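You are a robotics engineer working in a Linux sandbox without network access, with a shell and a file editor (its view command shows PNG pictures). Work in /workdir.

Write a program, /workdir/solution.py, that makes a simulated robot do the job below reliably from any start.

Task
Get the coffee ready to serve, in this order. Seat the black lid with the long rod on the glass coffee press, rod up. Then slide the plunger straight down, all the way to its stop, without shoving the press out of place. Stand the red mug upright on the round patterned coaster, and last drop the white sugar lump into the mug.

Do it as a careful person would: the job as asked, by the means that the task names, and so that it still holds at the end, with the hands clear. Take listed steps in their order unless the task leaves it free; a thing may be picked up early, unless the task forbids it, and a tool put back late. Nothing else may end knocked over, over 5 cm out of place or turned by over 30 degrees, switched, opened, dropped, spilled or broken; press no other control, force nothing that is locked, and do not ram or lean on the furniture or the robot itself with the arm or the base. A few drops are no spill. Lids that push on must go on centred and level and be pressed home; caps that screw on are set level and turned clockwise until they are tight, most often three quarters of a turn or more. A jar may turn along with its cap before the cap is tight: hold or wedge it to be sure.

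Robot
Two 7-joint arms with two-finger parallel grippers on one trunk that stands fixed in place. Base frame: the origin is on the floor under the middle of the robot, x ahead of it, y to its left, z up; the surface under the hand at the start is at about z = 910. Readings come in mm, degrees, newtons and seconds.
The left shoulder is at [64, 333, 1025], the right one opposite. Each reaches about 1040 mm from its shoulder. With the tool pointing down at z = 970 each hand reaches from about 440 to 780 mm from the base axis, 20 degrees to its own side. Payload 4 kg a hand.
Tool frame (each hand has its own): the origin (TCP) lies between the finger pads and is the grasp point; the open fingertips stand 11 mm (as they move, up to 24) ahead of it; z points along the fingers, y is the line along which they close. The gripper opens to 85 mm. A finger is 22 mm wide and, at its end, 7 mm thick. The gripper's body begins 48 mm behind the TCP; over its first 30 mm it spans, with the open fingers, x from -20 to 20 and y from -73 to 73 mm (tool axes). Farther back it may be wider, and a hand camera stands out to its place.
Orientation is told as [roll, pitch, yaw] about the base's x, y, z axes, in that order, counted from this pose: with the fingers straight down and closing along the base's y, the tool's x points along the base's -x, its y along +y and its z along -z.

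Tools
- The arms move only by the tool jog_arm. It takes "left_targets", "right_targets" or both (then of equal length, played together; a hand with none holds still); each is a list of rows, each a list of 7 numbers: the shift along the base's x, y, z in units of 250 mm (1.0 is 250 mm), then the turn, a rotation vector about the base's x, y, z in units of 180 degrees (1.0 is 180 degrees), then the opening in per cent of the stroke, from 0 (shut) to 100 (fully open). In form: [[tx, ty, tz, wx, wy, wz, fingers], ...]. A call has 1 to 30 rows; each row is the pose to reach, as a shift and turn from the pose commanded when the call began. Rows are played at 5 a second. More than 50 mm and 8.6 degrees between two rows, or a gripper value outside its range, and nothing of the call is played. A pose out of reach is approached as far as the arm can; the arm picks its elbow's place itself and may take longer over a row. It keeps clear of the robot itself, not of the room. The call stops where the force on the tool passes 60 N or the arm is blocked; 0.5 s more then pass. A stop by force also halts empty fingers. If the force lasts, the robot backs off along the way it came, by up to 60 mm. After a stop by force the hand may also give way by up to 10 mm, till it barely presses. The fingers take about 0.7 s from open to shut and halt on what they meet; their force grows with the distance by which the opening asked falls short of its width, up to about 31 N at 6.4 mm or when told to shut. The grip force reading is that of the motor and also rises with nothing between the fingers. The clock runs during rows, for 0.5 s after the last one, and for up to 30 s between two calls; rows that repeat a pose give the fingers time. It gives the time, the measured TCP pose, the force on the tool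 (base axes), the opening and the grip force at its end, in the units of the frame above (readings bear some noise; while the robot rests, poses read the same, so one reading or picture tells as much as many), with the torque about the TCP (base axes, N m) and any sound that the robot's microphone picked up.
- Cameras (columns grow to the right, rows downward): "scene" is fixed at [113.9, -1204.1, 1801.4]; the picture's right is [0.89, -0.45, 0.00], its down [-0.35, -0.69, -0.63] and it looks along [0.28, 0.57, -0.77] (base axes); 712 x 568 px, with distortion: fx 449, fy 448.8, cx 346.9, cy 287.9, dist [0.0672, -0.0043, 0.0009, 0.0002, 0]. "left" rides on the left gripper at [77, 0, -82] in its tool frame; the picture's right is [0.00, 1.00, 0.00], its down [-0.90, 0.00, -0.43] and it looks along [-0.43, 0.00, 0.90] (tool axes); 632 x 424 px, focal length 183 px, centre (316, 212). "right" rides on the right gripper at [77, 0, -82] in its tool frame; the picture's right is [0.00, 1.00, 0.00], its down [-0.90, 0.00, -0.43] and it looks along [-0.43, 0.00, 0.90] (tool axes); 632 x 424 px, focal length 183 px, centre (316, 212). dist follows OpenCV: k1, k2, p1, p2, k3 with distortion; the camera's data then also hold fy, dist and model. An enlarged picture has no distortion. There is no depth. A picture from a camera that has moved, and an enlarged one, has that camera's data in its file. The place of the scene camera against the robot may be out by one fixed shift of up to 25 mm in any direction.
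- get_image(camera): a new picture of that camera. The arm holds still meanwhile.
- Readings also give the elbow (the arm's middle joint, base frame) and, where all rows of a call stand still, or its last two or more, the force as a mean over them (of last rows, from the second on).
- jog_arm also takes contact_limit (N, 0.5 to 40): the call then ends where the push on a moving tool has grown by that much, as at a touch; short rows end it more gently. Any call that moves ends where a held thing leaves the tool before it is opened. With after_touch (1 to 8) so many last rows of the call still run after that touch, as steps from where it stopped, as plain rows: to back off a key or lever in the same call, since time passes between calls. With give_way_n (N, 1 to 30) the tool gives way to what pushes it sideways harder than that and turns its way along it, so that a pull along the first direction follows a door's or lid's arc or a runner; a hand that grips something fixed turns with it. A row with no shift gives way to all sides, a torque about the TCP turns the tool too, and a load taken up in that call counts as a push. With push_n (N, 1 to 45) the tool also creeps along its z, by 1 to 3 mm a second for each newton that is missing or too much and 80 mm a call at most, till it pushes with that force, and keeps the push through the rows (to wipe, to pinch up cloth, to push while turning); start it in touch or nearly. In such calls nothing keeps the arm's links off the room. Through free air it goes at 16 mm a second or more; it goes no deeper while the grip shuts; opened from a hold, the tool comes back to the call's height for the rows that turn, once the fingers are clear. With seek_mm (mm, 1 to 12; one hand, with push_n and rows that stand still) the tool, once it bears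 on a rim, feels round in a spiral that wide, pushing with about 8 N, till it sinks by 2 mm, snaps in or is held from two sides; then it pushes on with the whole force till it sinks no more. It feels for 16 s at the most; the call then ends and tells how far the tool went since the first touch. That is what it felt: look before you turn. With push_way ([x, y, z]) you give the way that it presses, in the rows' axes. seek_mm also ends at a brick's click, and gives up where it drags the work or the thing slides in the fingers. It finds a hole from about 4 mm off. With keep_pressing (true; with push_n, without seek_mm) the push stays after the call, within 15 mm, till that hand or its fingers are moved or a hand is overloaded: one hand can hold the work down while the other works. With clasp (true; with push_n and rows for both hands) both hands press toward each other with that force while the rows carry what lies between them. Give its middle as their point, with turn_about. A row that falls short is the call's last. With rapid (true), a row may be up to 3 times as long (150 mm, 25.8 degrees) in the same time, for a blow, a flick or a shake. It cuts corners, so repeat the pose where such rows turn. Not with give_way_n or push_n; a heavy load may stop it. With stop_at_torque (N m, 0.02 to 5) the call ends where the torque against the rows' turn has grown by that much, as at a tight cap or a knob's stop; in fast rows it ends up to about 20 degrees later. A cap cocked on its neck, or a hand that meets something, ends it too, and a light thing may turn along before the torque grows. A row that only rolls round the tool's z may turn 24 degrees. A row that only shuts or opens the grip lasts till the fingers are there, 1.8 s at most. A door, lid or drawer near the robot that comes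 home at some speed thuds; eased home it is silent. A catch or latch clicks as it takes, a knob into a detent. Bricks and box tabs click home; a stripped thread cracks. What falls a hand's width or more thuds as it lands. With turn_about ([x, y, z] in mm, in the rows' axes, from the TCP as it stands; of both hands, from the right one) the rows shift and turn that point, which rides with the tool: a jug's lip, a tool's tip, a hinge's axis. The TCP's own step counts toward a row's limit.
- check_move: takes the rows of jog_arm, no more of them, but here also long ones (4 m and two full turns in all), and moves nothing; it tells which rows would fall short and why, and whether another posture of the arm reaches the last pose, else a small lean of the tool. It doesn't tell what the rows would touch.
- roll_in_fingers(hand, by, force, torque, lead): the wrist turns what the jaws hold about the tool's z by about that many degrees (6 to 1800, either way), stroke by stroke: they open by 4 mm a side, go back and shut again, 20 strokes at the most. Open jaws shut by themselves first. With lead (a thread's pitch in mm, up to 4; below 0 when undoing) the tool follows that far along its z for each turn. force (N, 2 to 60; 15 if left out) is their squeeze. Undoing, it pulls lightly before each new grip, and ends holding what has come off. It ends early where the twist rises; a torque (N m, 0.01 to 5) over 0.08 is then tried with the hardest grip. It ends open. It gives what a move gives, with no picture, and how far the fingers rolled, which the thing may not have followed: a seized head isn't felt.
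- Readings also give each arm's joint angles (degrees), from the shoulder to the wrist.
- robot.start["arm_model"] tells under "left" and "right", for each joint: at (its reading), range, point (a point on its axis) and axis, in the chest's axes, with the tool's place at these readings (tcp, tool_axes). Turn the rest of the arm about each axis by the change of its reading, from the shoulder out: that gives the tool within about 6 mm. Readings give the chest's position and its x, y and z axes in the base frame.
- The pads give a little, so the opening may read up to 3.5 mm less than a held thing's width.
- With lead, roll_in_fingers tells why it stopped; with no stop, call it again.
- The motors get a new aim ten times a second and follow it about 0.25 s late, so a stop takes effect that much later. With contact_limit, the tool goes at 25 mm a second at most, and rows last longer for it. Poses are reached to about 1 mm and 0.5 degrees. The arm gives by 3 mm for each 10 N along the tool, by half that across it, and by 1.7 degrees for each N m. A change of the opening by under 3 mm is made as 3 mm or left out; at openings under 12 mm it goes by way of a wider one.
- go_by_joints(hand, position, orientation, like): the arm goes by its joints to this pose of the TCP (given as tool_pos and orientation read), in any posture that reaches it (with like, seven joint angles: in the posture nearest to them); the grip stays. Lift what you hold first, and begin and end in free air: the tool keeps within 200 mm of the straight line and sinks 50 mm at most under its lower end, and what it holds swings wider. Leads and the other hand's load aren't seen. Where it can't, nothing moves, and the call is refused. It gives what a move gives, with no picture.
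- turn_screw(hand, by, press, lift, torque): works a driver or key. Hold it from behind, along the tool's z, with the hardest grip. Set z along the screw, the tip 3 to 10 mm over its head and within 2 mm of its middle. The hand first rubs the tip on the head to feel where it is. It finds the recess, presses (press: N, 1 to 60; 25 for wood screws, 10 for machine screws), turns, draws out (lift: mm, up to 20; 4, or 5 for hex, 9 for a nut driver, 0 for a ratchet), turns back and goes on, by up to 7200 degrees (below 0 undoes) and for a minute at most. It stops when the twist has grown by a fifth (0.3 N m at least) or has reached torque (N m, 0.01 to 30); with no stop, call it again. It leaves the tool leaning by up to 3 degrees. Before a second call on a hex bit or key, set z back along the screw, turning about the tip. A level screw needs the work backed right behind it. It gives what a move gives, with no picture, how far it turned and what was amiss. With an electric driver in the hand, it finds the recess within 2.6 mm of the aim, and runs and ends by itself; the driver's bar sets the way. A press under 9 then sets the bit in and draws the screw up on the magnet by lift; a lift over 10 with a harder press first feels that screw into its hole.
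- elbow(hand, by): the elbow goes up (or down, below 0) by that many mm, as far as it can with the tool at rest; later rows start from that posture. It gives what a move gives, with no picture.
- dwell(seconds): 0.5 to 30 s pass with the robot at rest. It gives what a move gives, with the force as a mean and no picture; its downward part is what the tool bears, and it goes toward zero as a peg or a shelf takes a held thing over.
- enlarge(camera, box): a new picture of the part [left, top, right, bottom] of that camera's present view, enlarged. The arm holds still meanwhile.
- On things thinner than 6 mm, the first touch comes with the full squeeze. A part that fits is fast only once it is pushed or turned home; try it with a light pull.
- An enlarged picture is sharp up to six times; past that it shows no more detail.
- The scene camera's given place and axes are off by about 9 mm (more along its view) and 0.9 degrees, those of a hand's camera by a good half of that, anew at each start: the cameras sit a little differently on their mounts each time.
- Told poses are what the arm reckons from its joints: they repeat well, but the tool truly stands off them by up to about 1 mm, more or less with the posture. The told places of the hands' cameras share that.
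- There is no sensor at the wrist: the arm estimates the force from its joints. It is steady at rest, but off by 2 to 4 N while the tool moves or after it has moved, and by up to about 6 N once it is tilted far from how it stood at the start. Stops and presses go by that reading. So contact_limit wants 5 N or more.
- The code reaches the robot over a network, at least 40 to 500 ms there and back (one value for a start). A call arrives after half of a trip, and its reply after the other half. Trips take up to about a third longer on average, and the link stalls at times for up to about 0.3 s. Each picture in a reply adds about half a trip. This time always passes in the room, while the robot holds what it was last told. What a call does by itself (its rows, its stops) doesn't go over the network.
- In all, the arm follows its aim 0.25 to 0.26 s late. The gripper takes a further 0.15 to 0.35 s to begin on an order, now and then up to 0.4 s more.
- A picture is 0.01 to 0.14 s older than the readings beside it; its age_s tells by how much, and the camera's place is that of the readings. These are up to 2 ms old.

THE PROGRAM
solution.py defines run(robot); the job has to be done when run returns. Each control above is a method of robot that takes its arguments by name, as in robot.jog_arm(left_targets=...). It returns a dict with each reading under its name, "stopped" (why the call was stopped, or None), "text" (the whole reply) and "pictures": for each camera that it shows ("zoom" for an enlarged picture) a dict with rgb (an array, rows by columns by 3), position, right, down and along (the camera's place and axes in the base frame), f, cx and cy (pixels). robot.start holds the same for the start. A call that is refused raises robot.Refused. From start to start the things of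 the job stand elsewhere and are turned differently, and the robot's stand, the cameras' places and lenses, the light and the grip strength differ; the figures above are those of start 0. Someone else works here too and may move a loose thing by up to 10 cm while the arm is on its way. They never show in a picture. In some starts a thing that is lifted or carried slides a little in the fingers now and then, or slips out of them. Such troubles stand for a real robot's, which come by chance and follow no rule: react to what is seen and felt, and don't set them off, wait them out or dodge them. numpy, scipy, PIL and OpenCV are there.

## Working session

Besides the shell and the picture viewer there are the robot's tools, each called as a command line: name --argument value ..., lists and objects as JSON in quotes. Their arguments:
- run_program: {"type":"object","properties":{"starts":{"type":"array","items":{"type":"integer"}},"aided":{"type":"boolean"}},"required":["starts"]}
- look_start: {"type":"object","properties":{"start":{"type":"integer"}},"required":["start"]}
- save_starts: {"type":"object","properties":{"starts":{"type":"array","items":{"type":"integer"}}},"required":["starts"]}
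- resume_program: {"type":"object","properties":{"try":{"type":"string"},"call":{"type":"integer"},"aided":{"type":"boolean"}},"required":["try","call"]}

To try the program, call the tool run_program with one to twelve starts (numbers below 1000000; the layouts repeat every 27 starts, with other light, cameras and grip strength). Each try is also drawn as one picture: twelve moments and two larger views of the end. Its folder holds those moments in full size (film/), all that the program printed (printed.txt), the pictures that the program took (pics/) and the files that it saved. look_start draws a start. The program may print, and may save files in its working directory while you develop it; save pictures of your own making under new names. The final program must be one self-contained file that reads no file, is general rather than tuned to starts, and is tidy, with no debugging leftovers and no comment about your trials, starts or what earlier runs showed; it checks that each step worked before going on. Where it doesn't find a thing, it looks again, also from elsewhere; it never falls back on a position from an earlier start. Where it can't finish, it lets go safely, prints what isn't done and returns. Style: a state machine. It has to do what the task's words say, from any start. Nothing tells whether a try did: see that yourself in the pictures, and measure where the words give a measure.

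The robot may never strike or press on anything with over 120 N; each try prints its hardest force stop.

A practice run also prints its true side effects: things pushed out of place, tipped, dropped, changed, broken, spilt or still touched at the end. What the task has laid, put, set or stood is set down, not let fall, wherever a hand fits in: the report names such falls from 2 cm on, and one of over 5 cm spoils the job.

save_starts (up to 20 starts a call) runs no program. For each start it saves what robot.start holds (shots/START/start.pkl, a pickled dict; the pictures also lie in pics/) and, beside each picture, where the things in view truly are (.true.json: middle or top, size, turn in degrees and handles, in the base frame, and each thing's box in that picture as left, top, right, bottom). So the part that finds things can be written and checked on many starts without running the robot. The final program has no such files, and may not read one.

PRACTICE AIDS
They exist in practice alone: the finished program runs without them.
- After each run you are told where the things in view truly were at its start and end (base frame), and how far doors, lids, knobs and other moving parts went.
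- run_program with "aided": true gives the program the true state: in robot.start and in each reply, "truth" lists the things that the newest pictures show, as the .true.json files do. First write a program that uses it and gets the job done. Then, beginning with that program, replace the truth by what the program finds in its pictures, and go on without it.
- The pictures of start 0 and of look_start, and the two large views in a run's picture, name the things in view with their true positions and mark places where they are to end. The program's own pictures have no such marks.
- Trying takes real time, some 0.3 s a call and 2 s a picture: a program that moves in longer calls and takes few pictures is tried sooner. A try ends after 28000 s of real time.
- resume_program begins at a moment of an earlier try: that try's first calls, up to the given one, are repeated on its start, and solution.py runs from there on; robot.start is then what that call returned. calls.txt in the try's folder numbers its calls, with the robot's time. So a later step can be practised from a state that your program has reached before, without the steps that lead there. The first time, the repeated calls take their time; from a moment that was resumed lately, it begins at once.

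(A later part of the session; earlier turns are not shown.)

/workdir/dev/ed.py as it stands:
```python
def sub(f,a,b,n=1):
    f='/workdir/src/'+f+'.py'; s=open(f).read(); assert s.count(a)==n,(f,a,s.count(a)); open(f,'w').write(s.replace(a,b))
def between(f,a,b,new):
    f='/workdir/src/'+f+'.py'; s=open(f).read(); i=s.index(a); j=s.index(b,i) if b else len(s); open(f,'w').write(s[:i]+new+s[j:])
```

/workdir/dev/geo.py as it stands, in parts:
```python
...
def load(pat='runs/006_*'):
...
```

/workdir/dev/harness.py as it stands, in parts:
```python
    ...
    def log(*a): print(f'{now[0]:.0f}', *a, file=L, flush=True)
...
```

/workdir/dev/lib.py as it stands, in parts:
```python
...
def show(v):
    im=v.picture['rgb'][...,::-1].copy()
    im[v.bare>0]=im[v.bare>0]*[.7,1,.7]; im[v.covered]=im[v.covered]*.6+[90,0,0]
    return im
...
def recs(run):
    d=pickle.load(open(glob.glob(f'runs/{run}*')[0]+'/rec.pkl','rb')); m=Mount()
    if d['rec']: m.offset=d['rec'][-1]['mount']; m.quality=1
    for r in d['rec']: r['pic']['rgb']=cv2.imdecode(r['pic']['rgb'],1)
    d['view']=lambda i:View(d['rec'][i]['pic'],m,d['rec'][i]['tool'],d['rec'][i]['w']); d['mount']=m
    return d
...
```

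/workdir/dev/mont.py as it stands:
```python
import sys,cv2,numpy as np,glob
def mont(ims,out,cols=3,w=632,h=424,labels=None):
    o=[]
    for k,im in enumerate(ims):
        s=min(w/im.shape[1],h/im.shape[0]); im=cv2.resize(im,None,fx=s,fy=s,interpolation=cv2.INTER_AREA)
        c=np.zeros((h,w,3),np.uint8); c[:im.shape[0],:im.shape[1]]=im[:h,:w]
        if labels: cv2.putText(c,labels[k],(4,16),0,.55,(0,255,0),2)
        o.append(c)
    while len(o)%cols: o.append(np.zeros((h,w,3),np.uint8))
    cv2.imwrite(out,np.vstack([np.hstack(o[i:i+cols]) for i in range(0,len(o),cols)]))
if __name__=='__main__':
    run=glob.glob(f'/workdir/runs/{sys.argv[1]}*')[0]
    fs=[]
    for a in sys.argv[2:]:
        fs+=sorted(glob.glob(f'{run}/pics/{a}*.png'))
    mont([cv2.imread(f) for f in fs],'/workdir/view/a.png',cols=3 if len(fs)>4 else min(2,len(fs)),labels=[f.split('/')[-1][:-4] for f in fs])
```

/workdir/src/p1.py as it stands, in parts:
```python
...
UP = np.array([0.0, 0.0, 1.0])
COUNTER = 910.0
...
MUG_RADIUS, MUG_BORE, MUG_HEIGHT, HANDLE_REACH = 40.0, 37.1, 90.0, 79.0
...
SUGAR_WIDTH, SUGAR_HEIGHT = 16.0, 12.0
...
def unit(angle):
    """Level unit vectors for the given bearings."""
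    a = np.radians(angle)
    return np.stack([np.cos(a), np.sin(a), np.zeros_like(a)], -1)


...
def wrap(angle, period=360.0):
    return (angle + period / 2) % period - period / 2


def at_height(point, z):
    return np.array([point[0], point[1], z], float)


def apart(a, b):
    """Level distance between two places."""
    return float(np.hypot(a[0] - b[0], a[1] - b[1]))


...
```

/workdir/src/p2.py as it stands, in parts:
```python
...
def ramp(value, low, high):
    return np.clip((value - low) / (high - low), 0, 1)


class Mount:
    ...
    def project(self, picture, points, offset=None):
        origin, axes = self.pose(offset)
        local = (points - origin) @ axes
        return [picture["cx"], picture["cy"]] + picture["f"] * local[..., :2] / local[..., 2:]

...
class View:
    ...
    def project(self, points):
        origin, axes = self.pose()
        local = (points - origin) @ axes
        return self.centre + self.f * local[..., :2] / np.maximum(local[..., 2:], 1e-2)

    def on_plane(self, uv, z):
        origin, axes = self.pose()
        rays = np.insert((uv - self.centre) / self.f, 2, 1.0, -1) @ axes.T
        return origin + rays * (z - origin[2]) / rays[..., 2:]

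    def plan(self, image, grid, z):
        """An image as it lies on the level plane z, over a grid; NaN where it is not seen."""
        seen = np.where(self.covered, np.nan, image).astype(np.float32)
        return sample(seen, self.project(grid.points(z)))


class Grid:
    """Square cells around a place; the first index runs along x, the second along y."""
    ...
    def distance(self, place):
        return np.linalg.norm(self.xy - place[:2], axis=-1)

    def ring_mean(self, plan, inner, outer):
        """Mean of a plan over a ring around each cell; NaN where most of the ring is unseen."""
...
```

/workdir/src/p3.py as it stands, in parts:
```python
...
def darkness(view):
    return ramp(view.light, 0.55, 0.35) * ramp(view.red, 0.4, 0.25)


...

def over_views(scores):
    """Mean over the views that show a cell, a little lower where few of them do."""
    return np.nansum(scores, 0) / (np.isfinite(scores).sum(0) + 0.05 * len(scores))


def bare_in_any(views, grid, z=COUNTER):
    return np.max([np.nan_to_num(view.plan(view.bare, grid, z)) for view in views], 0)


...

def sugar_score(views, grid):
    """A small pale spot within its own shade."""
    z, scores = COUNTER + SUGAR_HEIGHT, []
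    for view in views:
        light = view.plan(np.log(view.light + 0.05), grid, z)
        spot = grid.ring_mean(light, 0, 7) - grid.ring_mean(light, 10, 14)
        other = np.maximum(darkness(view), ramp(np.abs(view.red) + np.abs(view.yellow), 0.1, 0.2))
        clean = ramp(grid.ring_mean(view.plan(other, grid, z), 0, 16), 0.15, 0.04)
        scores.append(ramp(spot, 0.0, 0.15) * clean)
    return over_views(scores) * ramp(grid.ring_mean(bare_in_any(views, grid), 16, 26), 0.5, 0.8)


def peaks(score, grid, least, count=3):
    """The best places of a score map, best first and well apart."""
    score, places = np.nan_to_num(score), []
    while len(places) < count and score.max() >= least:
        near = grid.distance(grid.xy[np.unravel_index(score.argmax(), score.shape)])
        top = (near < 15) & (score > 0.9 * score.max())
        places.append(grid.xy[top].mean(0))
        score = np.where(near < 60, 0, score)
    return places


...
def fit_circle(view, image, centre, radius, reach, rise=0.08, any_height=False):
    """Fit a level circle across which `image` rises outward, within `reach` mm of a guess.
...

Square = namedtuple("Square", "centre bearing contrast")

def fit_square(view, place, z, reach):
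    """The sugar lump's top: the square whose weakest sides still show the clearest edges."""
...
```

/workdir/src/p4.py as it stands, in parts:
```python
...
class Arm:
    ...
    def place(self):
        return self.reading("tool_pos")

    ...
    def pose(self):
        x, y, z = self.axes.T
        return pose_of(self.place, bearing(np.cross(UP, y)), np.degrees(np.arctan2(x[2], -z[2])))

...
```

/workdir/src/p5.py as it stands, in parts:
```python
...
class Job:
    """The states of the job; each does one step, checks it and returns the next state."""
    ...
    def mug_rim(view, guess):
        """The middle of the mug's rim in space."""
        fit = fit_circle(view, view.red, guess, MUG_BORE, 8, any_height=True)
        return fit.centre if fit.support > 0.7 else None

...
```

```bash
cd /workdir && cat > dev/t4.py <<'E'
exec(open('dev/lib.py').read())
D=pickle.load(open('dev/sugar.pkl','rb'))
rows=[];ims=[]
for run,e in D.items():
    if run<'015': continue
    d=recs(run)
    for i,S,inv in e['zoom']:
        v=d['view'](i); g=v.on_plane(np.array([316.,212]),922.)
        true=apart(g,S)<10
        if inv and not true: continue
        if np.linalg.norm(v.pose()[0]-g)>330 or v.f<700: continue
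        sq=fit_square(v,g,922.,12)
        if sq.centre is None: continue
        gr=Grid(sq.centre,30,.5); r=gr.distance(sq.centre)
        l=v.plan(np.log(v.light+.05),gr,922.)
        ok=np.isfinite(l); 
        lf=ndimage.gaussian_filter(l,1)-ndimage.gaussian_filter(l,3)
        e_=np.abs(lf)
        col=v.plan(np.abs(v.red)+np.abs(v.yellow),gr,922.)
        ring=(r>17)&(r<24)
        rows.append((true,sq.contrast,np.nanmean(e_[r<5])*100,np.nanmean(e_[ring])*100,np.nanpercentile(e_[ring],75)*100,np.nanmean(col[r<16]),np.exp(np.nanpercentile(l[r<16],3)),apart(sq.centre,S),run,i))
for t in (1,0):
    R=[r for r in rows if r[0]==t]; print(t,len(R))
    if not t: R=sorted([r for r in R if r[1]>.02 and r[5]<.3 and r[6]>.2],key=lambda r:-r[1])[:30]
    for r in R: print(np.round(r[1:8],3),r[8:])
E
python dev/t4.py 2>&1 | grep -v Warn
```

```text
1 27
[0.23 0.32 1.   0.69 0.05 0.74 0.61] ('015_start0', 51)
[0.27 0.42 1.3  0.76 0.04 0.52 0.85] ('015_start0', 53)
[0.26 0.17 0.3  0.4  0.02 0.66 0.44] ('015_start1', 29)
[0.14 0.2  0.36 0.51 0.03 0.56 0.74] ('015_start1', 31)
[0.23 0.26 0.96 0.73 0.05 0.74 0.76] ('018_start0', 33)
[0.27 0.44 1.24 0.75 0.04 0.51 0.94] ('018_start0', 35)
[0.24 0.31 0.52 0.71 0.04 0.51 1.03] ('018_start0', 37)
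[0.2  0.31 0.73 1.01 0.04 0.51 0.54] ('018_start0', 39)
[0.38 0.32 0.52 0.68 0.03 0.57 0.86] ('018_start2', 33)
[0.09 0.31 0.6  0.78 0.03 0.48 1.43] ('018_start2', 35)
[0.32 0.2  0.36 0.5  0.04 0.79 1.19] ('018_start5', 33)
[0.15 0.33 0.44 0.63 0.02 0.58 1.23] ('018_start5', 35)
[0.32 0.34 0.47 0.64 0.02 0.65 0.31] ('019_start10', 35)
[0.25 0.31 0.51 0.68 0.04 0.49 0.96] ('019_start10', 37)
[0.24 0.15 0.95 0.86 0.06 0.71 0.18] ('019_start12', 38)
[0.09 0.23 3.34 2.67 0.04 0.69 0.52] ('019_start12', 40)
[0.34 0.35 0.45 0.61 0.04 0.48 0.68] ('019_start4', 34)
[0.21 0.31 0.41 0.56 0.02 0.44 0.51] ('019_start4', 38)
[0.18 0.23 0.43 0.61 0.03 0.43 0.43] ('019_start4', 43)
[0.08 0.52 0.47 0.35 0.02 0.49 4.1 ] ('019_start4', 47)
[0.18 0.23 0.58 0.44 0.02 0.48 0.69] ('019_start4', 60)
[0.2  0.4  0.43 0.56 0.03 0.48 0.63] ('019_start4', 62)
[0.4  0.31 0.41 0.54 0.05 0.49 0.79] ('019_start6', 34)
[0.18 0.28 0.38 0.56 0.03 0.47 0.85] ('019_start6', 36)
[0.21 0.16 0.27 0.35 0.03 0.75 1.  ] ('019_start7', 37)
[0.22 0.35 0.35 0.47 0.02 0.62 1.47] ('019_start7', 39)
[0.3  0.27 0.57 0.64 0.06 0.48 0.45] ('019_start9', 87)
0 220
[  0.34  13.57   7.1   10.01   0.29   0.23 309.85] ('019_start11', 126)
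[  0.29  13.13  10.48  15.79   0.26   0.22 360.6 ] ('019_start11', 88)
[  0.26  10.27   7.    11.15   0.22   0.51 337.8 ] ('019_start11', 66)
[  0.26  12.05   8.28  11.79   0.25   0.42 317.59] ('019_start11', 116)
[  0.25  23.09   5.73   6.94   0.21   0.23 317.33] ('019_start11', 118)
[  0.22   8.13   7.96  10.16   0.21   0.23 361.15] ('019_start11', 98)
[  0.22   6.84   7.64   9.78   0.22   0.25 363.29] ('019_start11', 91)
[ 0.16 10.2   3.38  3.93  0.1   0.29 93.89] ('019_start9', 52)
[  0.14  12.23   6.25  10.26   0.16   0.47 327.79] ('019_start11', 63)
[  0.14   3.22   3.1    4.3    0.15   0.47 312.24] ('019_start11', 129)
[  0.12  14.19   4.98   1.99   0.09   0.27 180.47] ('019_start9', 67)
[ 0.11 11.73  5.33  7.61  0.07  0.37 96.36] ('019_start9', 55)
[  0.11   6.62   5.98  10.06   0.1    0.48 405.54] ('019_start8', 58)
[  0.1   10.62   5.48   8.37   0.14   0.4  416.13] ('019_start8', 79)
[  0.1   11.37   4.64   5.09   0.22   0.23 305.57] ('019_start11', 123)
[  0.1   11.51   7.24   9.33   0.13   0.26 428.01] ('019_start8', 76)
[  0.1    3.83   1.74   0.35   0.04   0.31 109.16] ('019_start4', 49)
[ 0.09  9.85  3.39  1.45  0.09  0.27 98.49] ('019_start9', 47)
[  0.09   1.91   1.73   0.32   0.04   0.33 105.59] ('019_start4', 45)
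[  0.09   4.2    2.6    3.89   0.04   0.2  114.49] ('015_start3', 7)
[  0.09  11.62   5.54   8.43   0.13   0.46 411.4 ] ('019_start8', 124)
[  0.08   4.2    4.87   7.96   0.12   0.49 385.44] ('019_start8', 114)
[  0.08   8.55   6.39   9.41   0.13   0.29 310.83] ('019_start11', 120)
[  0.08   1.26   1.76   0.32   0.04   0.34 108.37] ('019_start4', 40)
[  0.08   7.79   1.83   0.79   0.03   0.25 116.66] ('018_start3', 19)
[  0.08   9.16   2.41   1.77   0.03   0.24 221.49] ('017_start1', 13)
[  0.08   2.56   3.18   4.59   0.05   0.25 341.42] ('019_start10', 13)
[  0.08   1.27   3.19   4.65   0.05   0.23 343.56] ('019_start10', 7)
[  0.08  10.96   4.14   4.85   0.19   0.35 311.02] ('019_start11', 72)
[  0.08   8.26   2.08   1.16   0.03   0.27 286.73] ('019_start7', 13)
```

```bash
cd /workdir && cat > dev/t1.py <<'E'
exec(open('dev/lib.py').read())
ims=[];lab=[]
for run in sorted(glob.glob('runs/019*')):
    d=recs(run[5:])
    for i,r in enumerate(d['rec']):
        if r.get('tag')=='inmug':
            v=d['view'](i); ims.append(v.picture['rgb'][...,::-1].copy()); lab.append(f"{run[14:]} {i} {r['T'].get('sugar',np.zeros(3))[2]:.0f}")
for run,i in (('019_start7',40),):
    d=recs(run); ims.append(d['rec'][i]['pic']['rgb'][...,::-1].copy()); lab.append('drop')
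mont(ims,'view/a.png',4,474,318,lab)
E
python dev/t1.py
```

```text
(no output)
```

View /workdir/view/a.png

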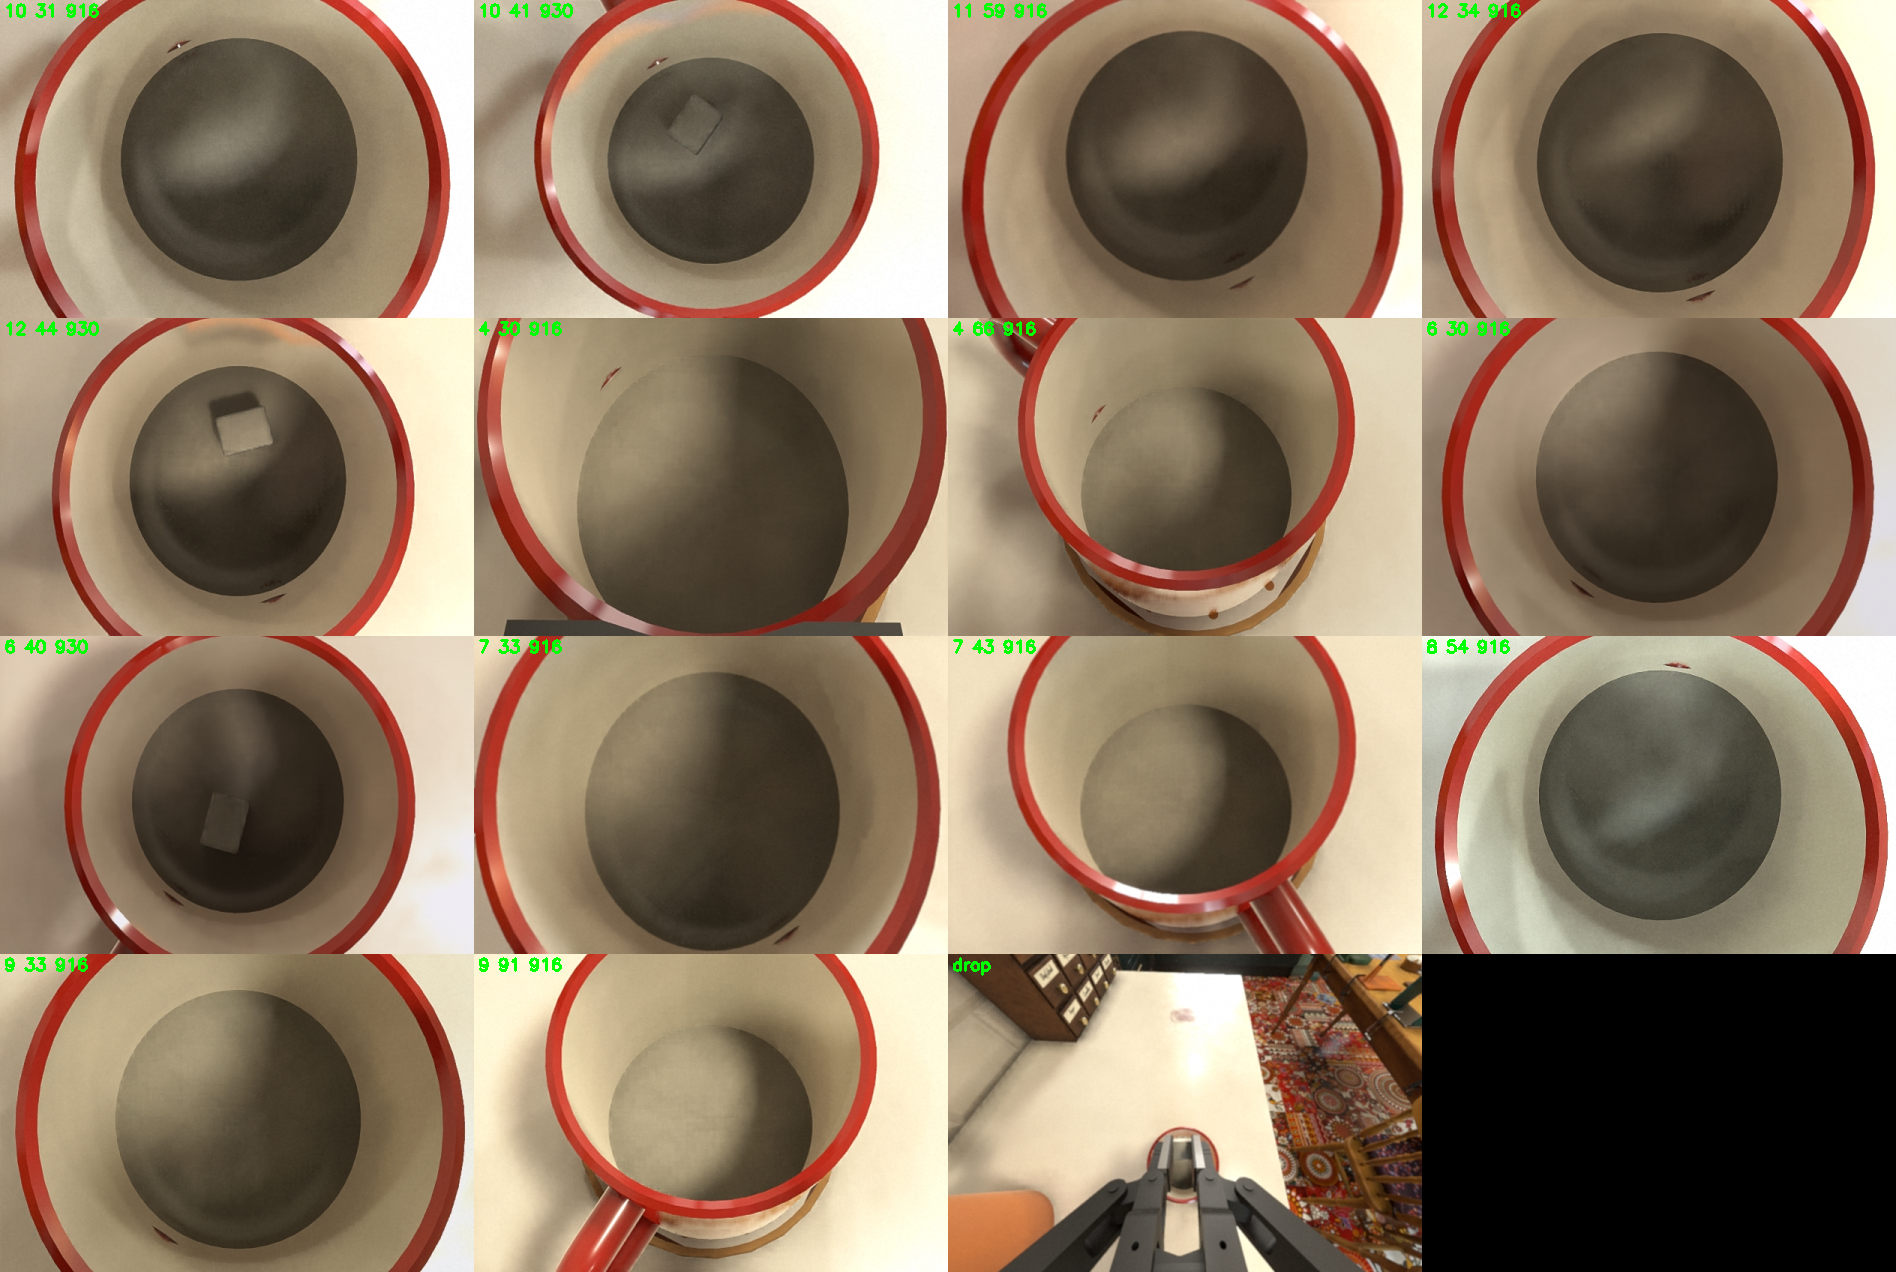

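```bash
cd /workdir && cat > /tmp/e.py <<'E'
exec(open('dev/ed.py').read())
s=open('src/p3.py').read()
a=s.index('def sugar_score'); b=s.index('def peaks')
s=s[:a]+'''def sugar_score(views, grid):
    """A small pale island of sharp edges on the smooth counter."""
    z, scores = COUNTER + SUGAR_HEIGHT / 2, []
    for view in views:
        edges = view.plan(sharpness(np.log(view.light + 0.05), 0.7), grid, z)
        island = grid.ring_mean(edges, 0, 12) / (grid.ring_mean(edges, 17, 23) + 0.002)
        other = np.maximum(darkness(view), ramp(np.abs(view.red) + np.abs(view.yellow), 0.15, 0.3))
        pale = ramp(grid.ring_mean(view.plan(other, grid, z), 0, 18), 0.15, 0.04)
        scores.append(ramp(np.log(island + 1e-3), 0.1, 2) * pale)
    return over_views(scores) * ramp(grid.ring_mean(bare_in_any(views, grid), 16, 26), 0.5, 0.8)


'''+s[b:]
s=s.replace('''def over_views(''','''def sharpness(image, blur):
    """Large at sharp edges, small on soft shadows."""
    return np.abs(ndimage.gaussian_filter(image, blur) - ndimage.gaussian_filter(image, 2.6 * blur))


def over_views(''')
a=s.index('Square = namedtuple')
s=s[:a]+'''Lump = namedtuple("Lump", "centre bearing contrast roughness")


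def fit_lump(view, place, reach, wanted=True):
    """The top of the lump, flat or on its side, within `reach` mm of a place at its height.

    Only the `wanted` pixels count. The contrast is that of the four sides, and the roughness
    tells how much detail lies on the top and around it, where a real lump has none.
    """
    grid, stamp = Grid(place, reach + 24, 0.5), Grid((0, 0), 12, 0.5).xy
    light = view.plan(np.where(wanted, np.log(view.light + 0.05), np.nan), grid, place[2])
    slopes = np.nan_to_num(np.stack(np.gradient(ndimage.gaussian_filter(light, 1, radius=2)), -1))
    contrast, centre, faces = 0.0, place, 0.0
    for angle, depth in product(np.arange(0.0, 180.0, 4.0), (SUGAR_WIDTH, SUGAR_HEIGHT)):
        score = 0.0
        for side, (size, length) in enumerate([(SUGAR_WIDTH, depth), (depth, SUGAR_WIDTH)] * 2):
            out, along = unit(angle + 90 * side)[:2], unit(angle + 90 * side + 90)[:2]
            line = np.exp(-(2 * stamp @ out - size) ** 2) * (np.abs(stamp @ along) < length / 2 - 1)
            score += np.sqrt(np.abs(cv2.filter2D(slopes @ out, -1, line / line.sum()))) / 2
        score = score ** 2 * (grid.distance(place) < reach)
        if score.max() > contrast:
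            cell = np.unravel_index(score.argmax(), score.shape)
            contrast, centre, faces = score.max(), at_height(grid.xy[cell], place[2]), angle
    detail, away = np.nan_to_num(sharpness(light, 1.1)), grid.distance(centre)
    roughness = max(detail[away < 4].mean(), np.median(detail[(away > 16) & (away < 24)]))
    return Lump(centre, faces, contrast, roughness)
'''
open('src/p3.py','w').write(s)
E
python /tmp/e.py; cat > dev/t4.py <<'E'
exec(open('dev/lib.py').read())
D=pickle.load(open('dev/sugar.pkl','rb'))
rows=[];ims=[]
t0=time.time()
for run,e in D.items():
    if run<'018': continue
    d=recs(run)
    for i,S,inv in e['zoom']:
        v=d['view'](i); g=v.on_plane(np.array([316.,212]),922.)
        true=apart(g,S)<10
        if inv and not true: continue
        if np.linalg.norm(v.pose()[0]-g)>330 or v.f<700 or (i>90 and not true): continue
        L=fit_lump(v,g,12)
        rows.append((true,L.contrast,L.roughness*100,L.contrast/(L.roughness+1e-5),apart(L.centre,S),wrap(L.bearing-d['rec'][i]['T']['sugar_yaw'],90),run,i))
print((time.time()-t0)/len(rows))
for t in (1,0):
    R=[r for r in rows if r[0]==t]; print(t,len(R))
    if not t: R=sorted([r for r in R if r[1]>.03],key=lambda r:-r[3])[:12]
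    for r in R: print(np.round(r[1:6],3),r[6:])
E
python dev/t4.py 2>&1 | grep -v Warn
cat > dev/t5.py <<'E'
exec(open('dev/lib.py').read())
for run in sorted(glob.glob(f'runs/{sys.argv[1]}*')):
    d=recs(run[5:])
    for i,r in enumerate(d['rec']):
        if r.get('tag')=='inmug':
            v=d['view'](i); w=d['view'](i-1); T=r['T']
            rim=Job.mug_rim(w,at_height(T['mug'],1006))
            px=np.moveaxis(np.indices(v.light.shape)[::-1],0,-1)
            ok=(np.linalg.norm(v.on_plane(px,rim[2])-rim,axis=-1)<35)&(np.linalg.norm(v.on_plane(px,rim[2]-83)-rim+83*UP,axis=-1)<33)
            L=fit_lump(v,rim-69*UP,26,ok)
            print(run[5:],i,T.get('sugar',np.zeros(3))[2].round(),np.round([L.contrast,L.roughness*100,L.contrast/(L.roughness+1e-5)],3),L.centre-rim,'cam off',round(apart(v.pose()[0],rim)),round(v.pose()[0][2]-rim[2]))
E
python dev/t5.py 019
```

```text
0.8069080273310344
1 23
[  0.33   0.3  107.4    0.76   0.  ] ('018_start0', 33)
[ 0.36  0.4  90.22  0.94  0.  ] ('018_start0', 35)
[ 0.31  0.35 90.5   1.2   0.  ] ('018_start0', 37)
[ 0.28  0.48 57.19  0.54  0.  ] ('018_start0', 39)
[  0.48   0.3  161.38   0.86   0.  ] ('018_start2', 33)
[ 0.17  0.38 44.82  0.91  2.  ] ('018_start2', 35)
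[  0.41   0.22 187.29   1.19   1.  ] ('018_start5', 33)
[ 0.22  0.31 70.07  2.79 -1.  ] ('018_start5', 35)
[  0.39   0.27 142.79   0.31   0.  ] ('019_start10', 35)
[ 0.31  0.33 95.1   0.96  0.  ] ('019_start10', 37)
[  0.32   0.23 137.79   0.18   0.  ] ('019_start12', 38)
[ 0.16  0.56 27.83  2.31  0.  ] ('019_start12', 40)
[  0.43   0.32 132.4    0.28   1.  ] ('019_start4', 34)
[  0.29   0.26 111.29   0.51  -1.  ] ('019_start4', 38)
[ 0.26  0.28 94.94  0.43 -1.  ] ('019_start4', 43)
[ 0.2   0.33 60.14  1.86 -1.  ] ('019_start4', 47)
[  0.27   0.2  131.18   0.52   1.  ] ('019_start4', 60)
[  0.28   0.25 109.57   0.63  -1.  ] ('019_start4', 62)
[  0.51   0.26 193.88   0.79   0.  ] ('019_start6', 34)
[  0.28   0.23 118.91   0.85   0.  ] ('019_start6', 36)
[  0.27   0.17 153.81   1.    -1.  ] ('019_start7', 37)
[  0.29   0.26 108.22   1.47  -1.  ] ('019_start7', 39)
[  0.37   0.3  124.37   0.45  -1.  ] ('019_start9', 87)
0 127
[  0.17   0.24  72.18 482.3  -32.  ] ('019_start8', 89)
[  0.21   0.37  57.91 480.18 -32.  ] ('019_start8', 88)
[  0.24   0.64  37.47 117.95 -17.  ] ('019_start4', 58)
[  0.23   0.76  29.54 104.33   9.  ] ('019_start4', 45)
[  0.23   0.79  29.24 105.53   9.  ] ('019_start4', 40)
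[  0.14   0.63  22.41 398.41  26.  ] ('019_start8', 62)
[ 0.14  0.68 20.01 75.63 35.  ] ('019_start4', 51)
[  0.13   0.65  19.78 217.27   9.  ] ('019_start9', 54)
[  0.05   0.26  17.36 253.14   5.  ] ('019_start9', 69)
[  0.04   0.22  16.1  121.94 -39.  ] ('019_start9', 60)
[  0.16   1.15  14.23 441.22 -36.  ] ('019_start8', 67)
[  0.07   0.51  13.93 170.66   3.  ] ('019_start7', 45)
019_start10 31 916.0 [0.1  1.24 8.17] [  7.5   6.5 -69. ] cam off 9 148
019_start10 41 930.0 [ 0.17  0.67 26.02] [ 10.5  -5.5 -69. ] cam off 7 196
019_start11 59 916.0 [ 0.1   1.03 10.02] [-10.   9. -69.] cam off 18 154
019_start12 34 916.0 [0.08 1.29 6.46] [  7.  -3. -69.] cam off 3 157
019_start12 44 930.0 [ 0.42  0.93 45.38] [  7.  -11.5 -69. ] cam off 4 197
019_start4 30 916.0 [ 0.06  0.61 10.08] [ -1.   4. -69.] cam off 49 139
019_start4 66 916.0 [0.07 0.85 8.46] [  7.  -5. -69.] cam off 62 195
019_start6 30 916.0 [ 0.07  0.5  12.82] [ 16.    8.5 -69. ] cam off 4 161
019_start6 40 930.0 [ 0.38  0.72 52.2 ] [ -8.5   3.  -69. ] cam off 4 202
019_start7 33 916.0 [0.08 1.12 7.03] [-20.5  -3.5 -69. ] cam off 12 145
019_start7 43 916.0 [0.08 0.93 8.14] [  8.  -7. -69.] cam off 54 188
019_start8 54 916.0 [0.1  1.48 6.49] [  3.5   9.5 -69. ] cam off 16 144
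019_start9 33 916.0 [ 0.07  0.44 16.52] [ 19.5  -3.  -69. ] cam off 3 149
019_start9 91 916.0 [0.07 0.76 9.73] [ 16.5  -9.  -69. ] cam off 61 195
```

```bash
cd /workdir && cat > /tmp/e.py <<'E'
exec(open('dev/ed.py').read())
sub('p3','''        score = 0.0
''','''        score = grid.distance(place) < reach
''')
sub('p3','''            score += np.sqrt(np.abs(cv2.filter2D(slopes @ out, -1, line / line.sum()))) / 2
        score = score ** 2 * (grid.distance(place) < reach)
''','''            edge = np.abs(cv2.filter2D(slopes @ out, -1, line / line.sum()))
            score = score * (4 * edge + 0.01) ** 0.25
''')
E
python /tmp/e.py; python dev/t4.py 2>&1 | grep -v Warn; python dev/t5.py 019; cat > dev/t1.py <<'E'
exec(open('dev/lib.py').read())
ims=[];lab=[]
for run,ids in (('019_start8',(88,62)),('019_start4',(58,45,47)),('019_start12',(40,))):
    d=recs(run)
    for i in ids: ims.append(d['rec'][i]['pic']['rgb'][...,::-1].copy()); lab.append(f'{run} {i}')
mont(ims,'view/a.png',3,400,270,lab)
E
python dev/t1.py
```

```text
0.7745221837361653
1 23
[ 0.29  0.3  95.67  0.36  0.  ] ('018_start0', 33)
[ 0.34  0.4  85.49  0.94  0.  ] ('018_start0', 35)
[ 0.31  0.35 90.3   1.2   0.  ] ('018_start0', 37)
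[ 0.25  0.48 51.54  0.54  0.  ] ('018_start0', 39)
[  0.47   0.3  157.94   0.86   0.  ] ('018_start2', 33)
[ 0.14  2.87  4.86  7.04 10.  ] ('018_start2', 35)
[  0.39   0.22 180.13   1.19   1.  ] ('018_start5', 33)
[ 0.2   0.3  64.02  1.72  1.  ] ('018_start5', 35)
[  0.39   0.27 140.48   0.31   0.  ] ('019_start10', 35)
[ 0.31  0.33 93.92  0.96  0.  ] ('019_start10', 37)
[  0.29   0.23 128.43   0.18   0.  ] ('019_start12', 38)
[ 0.13  0.55 24.04  3.01  8.  ] ('019_start12', 40)
[  0.43   0.32 133.47   0.68  -1.  ] ('019_start4', 34)
[  0.26   0.26 101.03   0.51  -1.  ] ('019_start4', 38)
[ 0.24  0.28 86.64  0.43 -1.  ] ('019_start4', 43)
[ 0.16  0.41 39.11  1.7  -1.  ] ('019_start4', 47)
[  0.24   0.2  117.75   0.52   1.  ] ('019_start4', 60)
[  0.26   0.25 101.78   0.63  -1.  ] ('019_start4', 62)
[  0.5    0.26 191.01   0.79   0.  ] ('019_start6', 34)
[ 0.23  0.23 99.22  0.85  0.  ] ('019_start6', 36)
[  0.27   0.17 151.78   1.    -1.  ] ('019_start7', 37)
[  0.28   0.26 107.16   1.47  -1.  ] ('019_start7', 39)
[  0.36   0.3  121.84   0.45  -1.  ] ('019_start9', 87)
0 127
[  0.08   0.28  28.65 399.25   4.  ] ('019_start8', 62)
[  0.15   0.59  26.05 106.63   1.  ] ('019_start4', 40)
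[  0.06   0.26  21.02 253.14   5.  ] ('019_start9', 69)
[  0.04   0.22  20.08 121.94 -39.  ] ('019_start9', 60)
[  0.15   0.85  17.87 116.51  35.  ] ('019_start9', 63)
[  0.11   0.64  17.81 117.95 -17.  ] ('019_start4', 58)
[ 0.12  0.68 17.45 75.63 37.  ] ('019_start4', 51)
[  0.07   0.45  16.07 249.28 -28.  ] ('019_start6', 30)
[  0.11   0.72  15.48 219.41  29.  ] ('019_start9', 54)
[  0.07   0.47  15.08 487.58  39.  ] ('019_start9', 33)
[  0.04   0.26  14.65  87.52 -41.  ] ('019_start4', 56)
[  0.07   0.51  14.12 190.51  37.  ] ('019_start7', 33)
019_start10 31 916.0 [0.11 1.24 8.78] [  7.5   6.5 -69. ] cam off 9 148
019_start10 41 930.0 [ 0.17  0.67 25.55] [ 10.5  -5.5 -69. ] cam off 7 196
019_start11 59 916.0 [ 0.1   1.03 10.21] [-10.   9. -69.] cam off 18 154
019_start12 34 916.0 [0.09 1.29 7.08] [  7.  -3. -69.] cam off 3 157
019_start12 44 930.0 [ 0.41  0.93 44.51] [  7.  -11.5 -69. ] cam off 4 197
019_start4 30 916.0 [ 0.07  0.61 11.48] [ -1.   4. -69.] cam off 49 139
019_start4 66 916.0 [0.08 0.85 8.96] [  7.  -5. -69.] cam off 62 195
019_start6 30 916.0 [ 0.07  0.39 19.05] [  8.5   5.  -69. ] cam off 4 161
019_start6 40 930.0 [ 0.32  0.72 45.04] [ -8.5   3.  -69. ] cam off 4 202
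019_start7 33 916.0 [0.08 1.13 7.11] [-21.   -3.5 -69. ] cam off 12 145
019_start7 43 916.0 [0.08 1.26 6.33] [ 15.  -8. -69.] cam off 54 188
019_start8 54 916.0 [0.1  1.48 6.92] [  3.5   9.5 -69. ] cam off 16 144
019_start9 33 916.0 [0.08 1.07 7.39] [ 16.5  -7.5 -69. ] cam off 3 149
019_start9 91 916.0 [0.08 1.   8.  ] [ -1. -11. -69.] cam off 61 195
```

View /workdir/view/a.png

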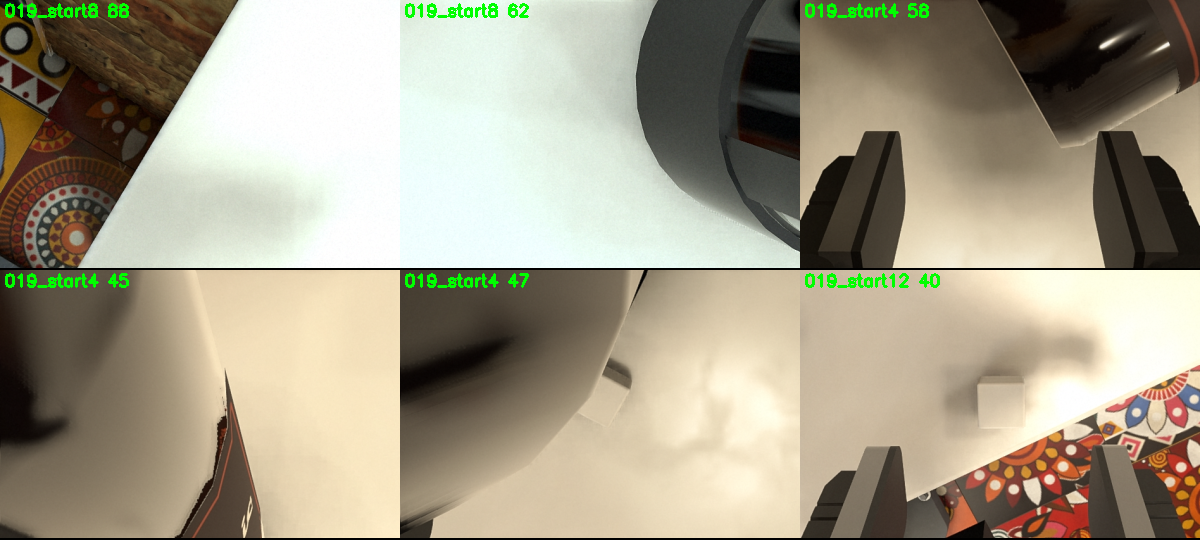

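```bash
cd /workdir && cat > /tmp/e.py <<'E'
exec(open('dev/ed.py').read())
sub('p3','''    contrast, centre, faces = 0.0, place, 0.0
''','''    slopes -= ndimage.gaussian_filter(slopes, (4, 4, 0))
    contrast, centre, faces = 0.0, place, 0.0
''')
sub('p3','(4 * edge + 0.01) ** 0.25','(6 * edge + 0.01) ** 0.25')
E
python /tmp/e.py; python dev/t4.py 2>&1 | grep -v Warn; python dev/t5.py 019
```

```text
0.9197618691126506
1 23
[  0.34   0.3  112.47   0.76   0.  ] ('018_start0', 33)
[  0.41   0.4  104.44   0.94   0.  ] ('018_start0', 35)
[ 0.33  0.35 95.32  1.2   0.  ] ('018_start0', 37)
[ 0.3   0.48 61.52  0.54  0.  ] ('018_start0', 39)
[  0.56   0.3  186.01   0.86   0.  ] ('018_start2', 33)
[ 0.15  0.38 38.83  2.58 -2.  ] ('018_start2', 35)
[  0.48   0.22 217.49   1.19   1.  ] ('018_start5', 33)
[ 0.24  0.3  80.    1.72  1.  ] ('018_start5', 35)
[  0.44   0.27 160.74   0.31   0.  ] ('019_start10', 35)
[  0.37   0.33 112.1    0.96   0.  ] ('019_start10', 37)
[  0.35   0.23 154.83   0.18   0.  ] ('019_start12', 38)
[ 0.12  0.62 19.19  0.52 -2.  ] ('019_start12', 40)
[  0.5    0.32 155.07   0.28   1.  ] ('019_start4', 34)
[  0.32   0.26 122.64   0.51   1.  ] ('019_start4', 38)
[  0.29   0.28 105.77   0.43  -1.  ] ('019_start4', 43)
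[ 0.18  0.33 54.82  1.86 -1.  ] ('019_start4', 47)
[  0.27   0.2  133.45   0.52   1.  ] ('019_start4', 60)
[  0.3    0.25 118.23   0.63   1.  ] ('019_start4', 62)
[  0.6    0.26 226.71   0.79   0.  ] ('019_start6', 34)
[  0.29   0.23 124.73   0.85   0.  ] ('019_start6', 36)
[  0.31   0.17 177.14   1.    -1.  ] ('019_start7', 37)
[  0.34   0.26 128.51   1.47  -1.  ] ('019_start7', 39)
[  0.43   0.3  143.68   0.45  -1.  ] ('019_start9', 87)
0 127
[ 0.09  0.65 14.42 74.92  3.  ] ('019_start4', 51)
[  0.09   0.71  12.29 118.16 -37.  ] ('019_start4', 58)
[  0.07   0.83   8.83 474.79  -1.  ] ('019_start9', 35)
[  0.04   0.44   8.45 229.49 -22.  ] ('019_start6', 32)
[  0.04   0.52   8.42 166.02  29.  ] ('019_start7', 35)
[  0.12   1.47   7.8  286.34  12.  ] ('019_start12', 13)
[  0.03   0.4    7.68 455.96  -3.  ] ('019_start4', 30)
[  0.44   5.82   7.53 498.79 -24.  ] ('019_start8', 90)
[  0.12   1.74   7.05 136.43   6.  ] ('019_start8', 37)
[  0.05   0.72   6.73 184.35   9.  ] ('019_start7', 43)
[  0.43   6.7    6.39 495.73 -30.  ] ('019_start8', 74)
[  0.06   0.94   6.07 298.83  25.  ] ('019_start7', 7)
019_start10 31 916.0 [0.06 0.68 9.11] [-11.   10.5 -69. ] cam off 9 148
019_start10 41 930.0 [ 0.2   0.67 29.23] [ 10.5  -5.5 -69. ] cam off 7 196
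019_start11 59 916.0 [0.07 0.86 8.14] [-14.5  -6.  -69. ] cam off 18 154
019_start12 34 916.0 [0.06 0.85 6.57] [  1.  18. -69.] cam off 3 157
019_start12 44 930.0 [ 0.41  0.93 44.69] [  7.  -11.5 -69. ] cam off 4 197
019_start4 30 916.0 [0.04 0.7  5.26] [ 13.5 -11.5 -69. ] cam off 49 139
019_start4 66 916.0 [0.04 0.95 4.04] [  7.   -5.5 -69. ] cam off 62 195
019_start6 30 916.0 [0.05 0.66 7.59] [-17.    6.5 -69. ] cam off 4 161
019_start6 40 930.0 [ 0.38  0.72 53.32] [ -8.5   3.  -69. ] cam off 4 202
019_start7 33 916.0 [0.05 0.55 9.57] [-19.5  10.  -69. ] cam off 12 145
019_start7 43 916.0 [0.05 0.81 5.86] [  9.5  -6.5 -69. ] cam off 54 188
019_start8 54 916.0 [0.06 1.45 4.29] [  4.    9.5 -69. ] cam off 16 144
019_start9 33 916.0 [0.05 0.93 5.72] [-19.5   1.5 -69. ] cam off 3 149
019_start9 91 916.0 [0.04 0.71 6.13] [  5.   -7.5 -69. ] cam off 61 195
```

```bash
cd /workdir && cat > dev/t1.py <<'E'
exec(open('dev/lib.py').read())
ims=[];lab=[]
for run in sorted(glob.glob('runs/01[89]*')):
    d=recs(run[5:])
    for i,r in enumerate(d['rec']):
        if r['load']=='sugar':
            v=d['view'](i); g=at_height(r['T']['mug'],1006)
            f=fit_circle(v,v.red,g,MUG_BORE,8,any_height=True); f2=fit_circle(v,v.red,g,MUG_BORE,8)
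            print(run,i,f.centre-g,round(f.support,2),f2.centre-g,round(f2.support,2))
            im=show(v)
            for p in v.project(g+37*unit(np.arange(0,360,10.))): cv2.circle(im,tuple(int(x) for x in p),1,(255,0,0),-1)
            ims.append(im[140:400,160:470]); lab.append(run[5:])
mont(ims,'view/a.png',5,372,312,lab)
E
python dev/t1.py
```

```text
runs/018_start0 40 [0.45 0.23 0.26] 0.99 [0.44 0.25 0.  ] 0.99
runs/018_start2 36 [-0.55 -0.43  0.89] 0.97 [-0.52 -0.46  0.  ] 0.97
runs/018_start5 36 [ 0.66 -1.8   1.2 ] 1.01 [ 0.72 -1.88  0.  ] 0.99
runs/019_start10 38 [ 0.97 -0.04 -0.16] 0.98 [ 0.97 -0.03  0.  ] 0.98
runs/019_start12 41 [-0.69  0.05  0.76] 0.75 [-0.62 -0.08  0.  ] 0.79
runs/019_start4 63 [0. 0. 0.] 0.0 [0. 0. 0.] 0.0
runs/019_start6 37 [0.01 0.9  0.08] 0.71 [0.02 0.92 0.  ] 0.71
runs/019_start7 40 [-0.23 -0.88 -0.67] 0.5 [-0.33 -1.1   0.  ] 0.5
runs/019_start9 88 [-0.48  0.6   0.54] 0.23 [-0.33  0.76  0.  ] 0.23
```

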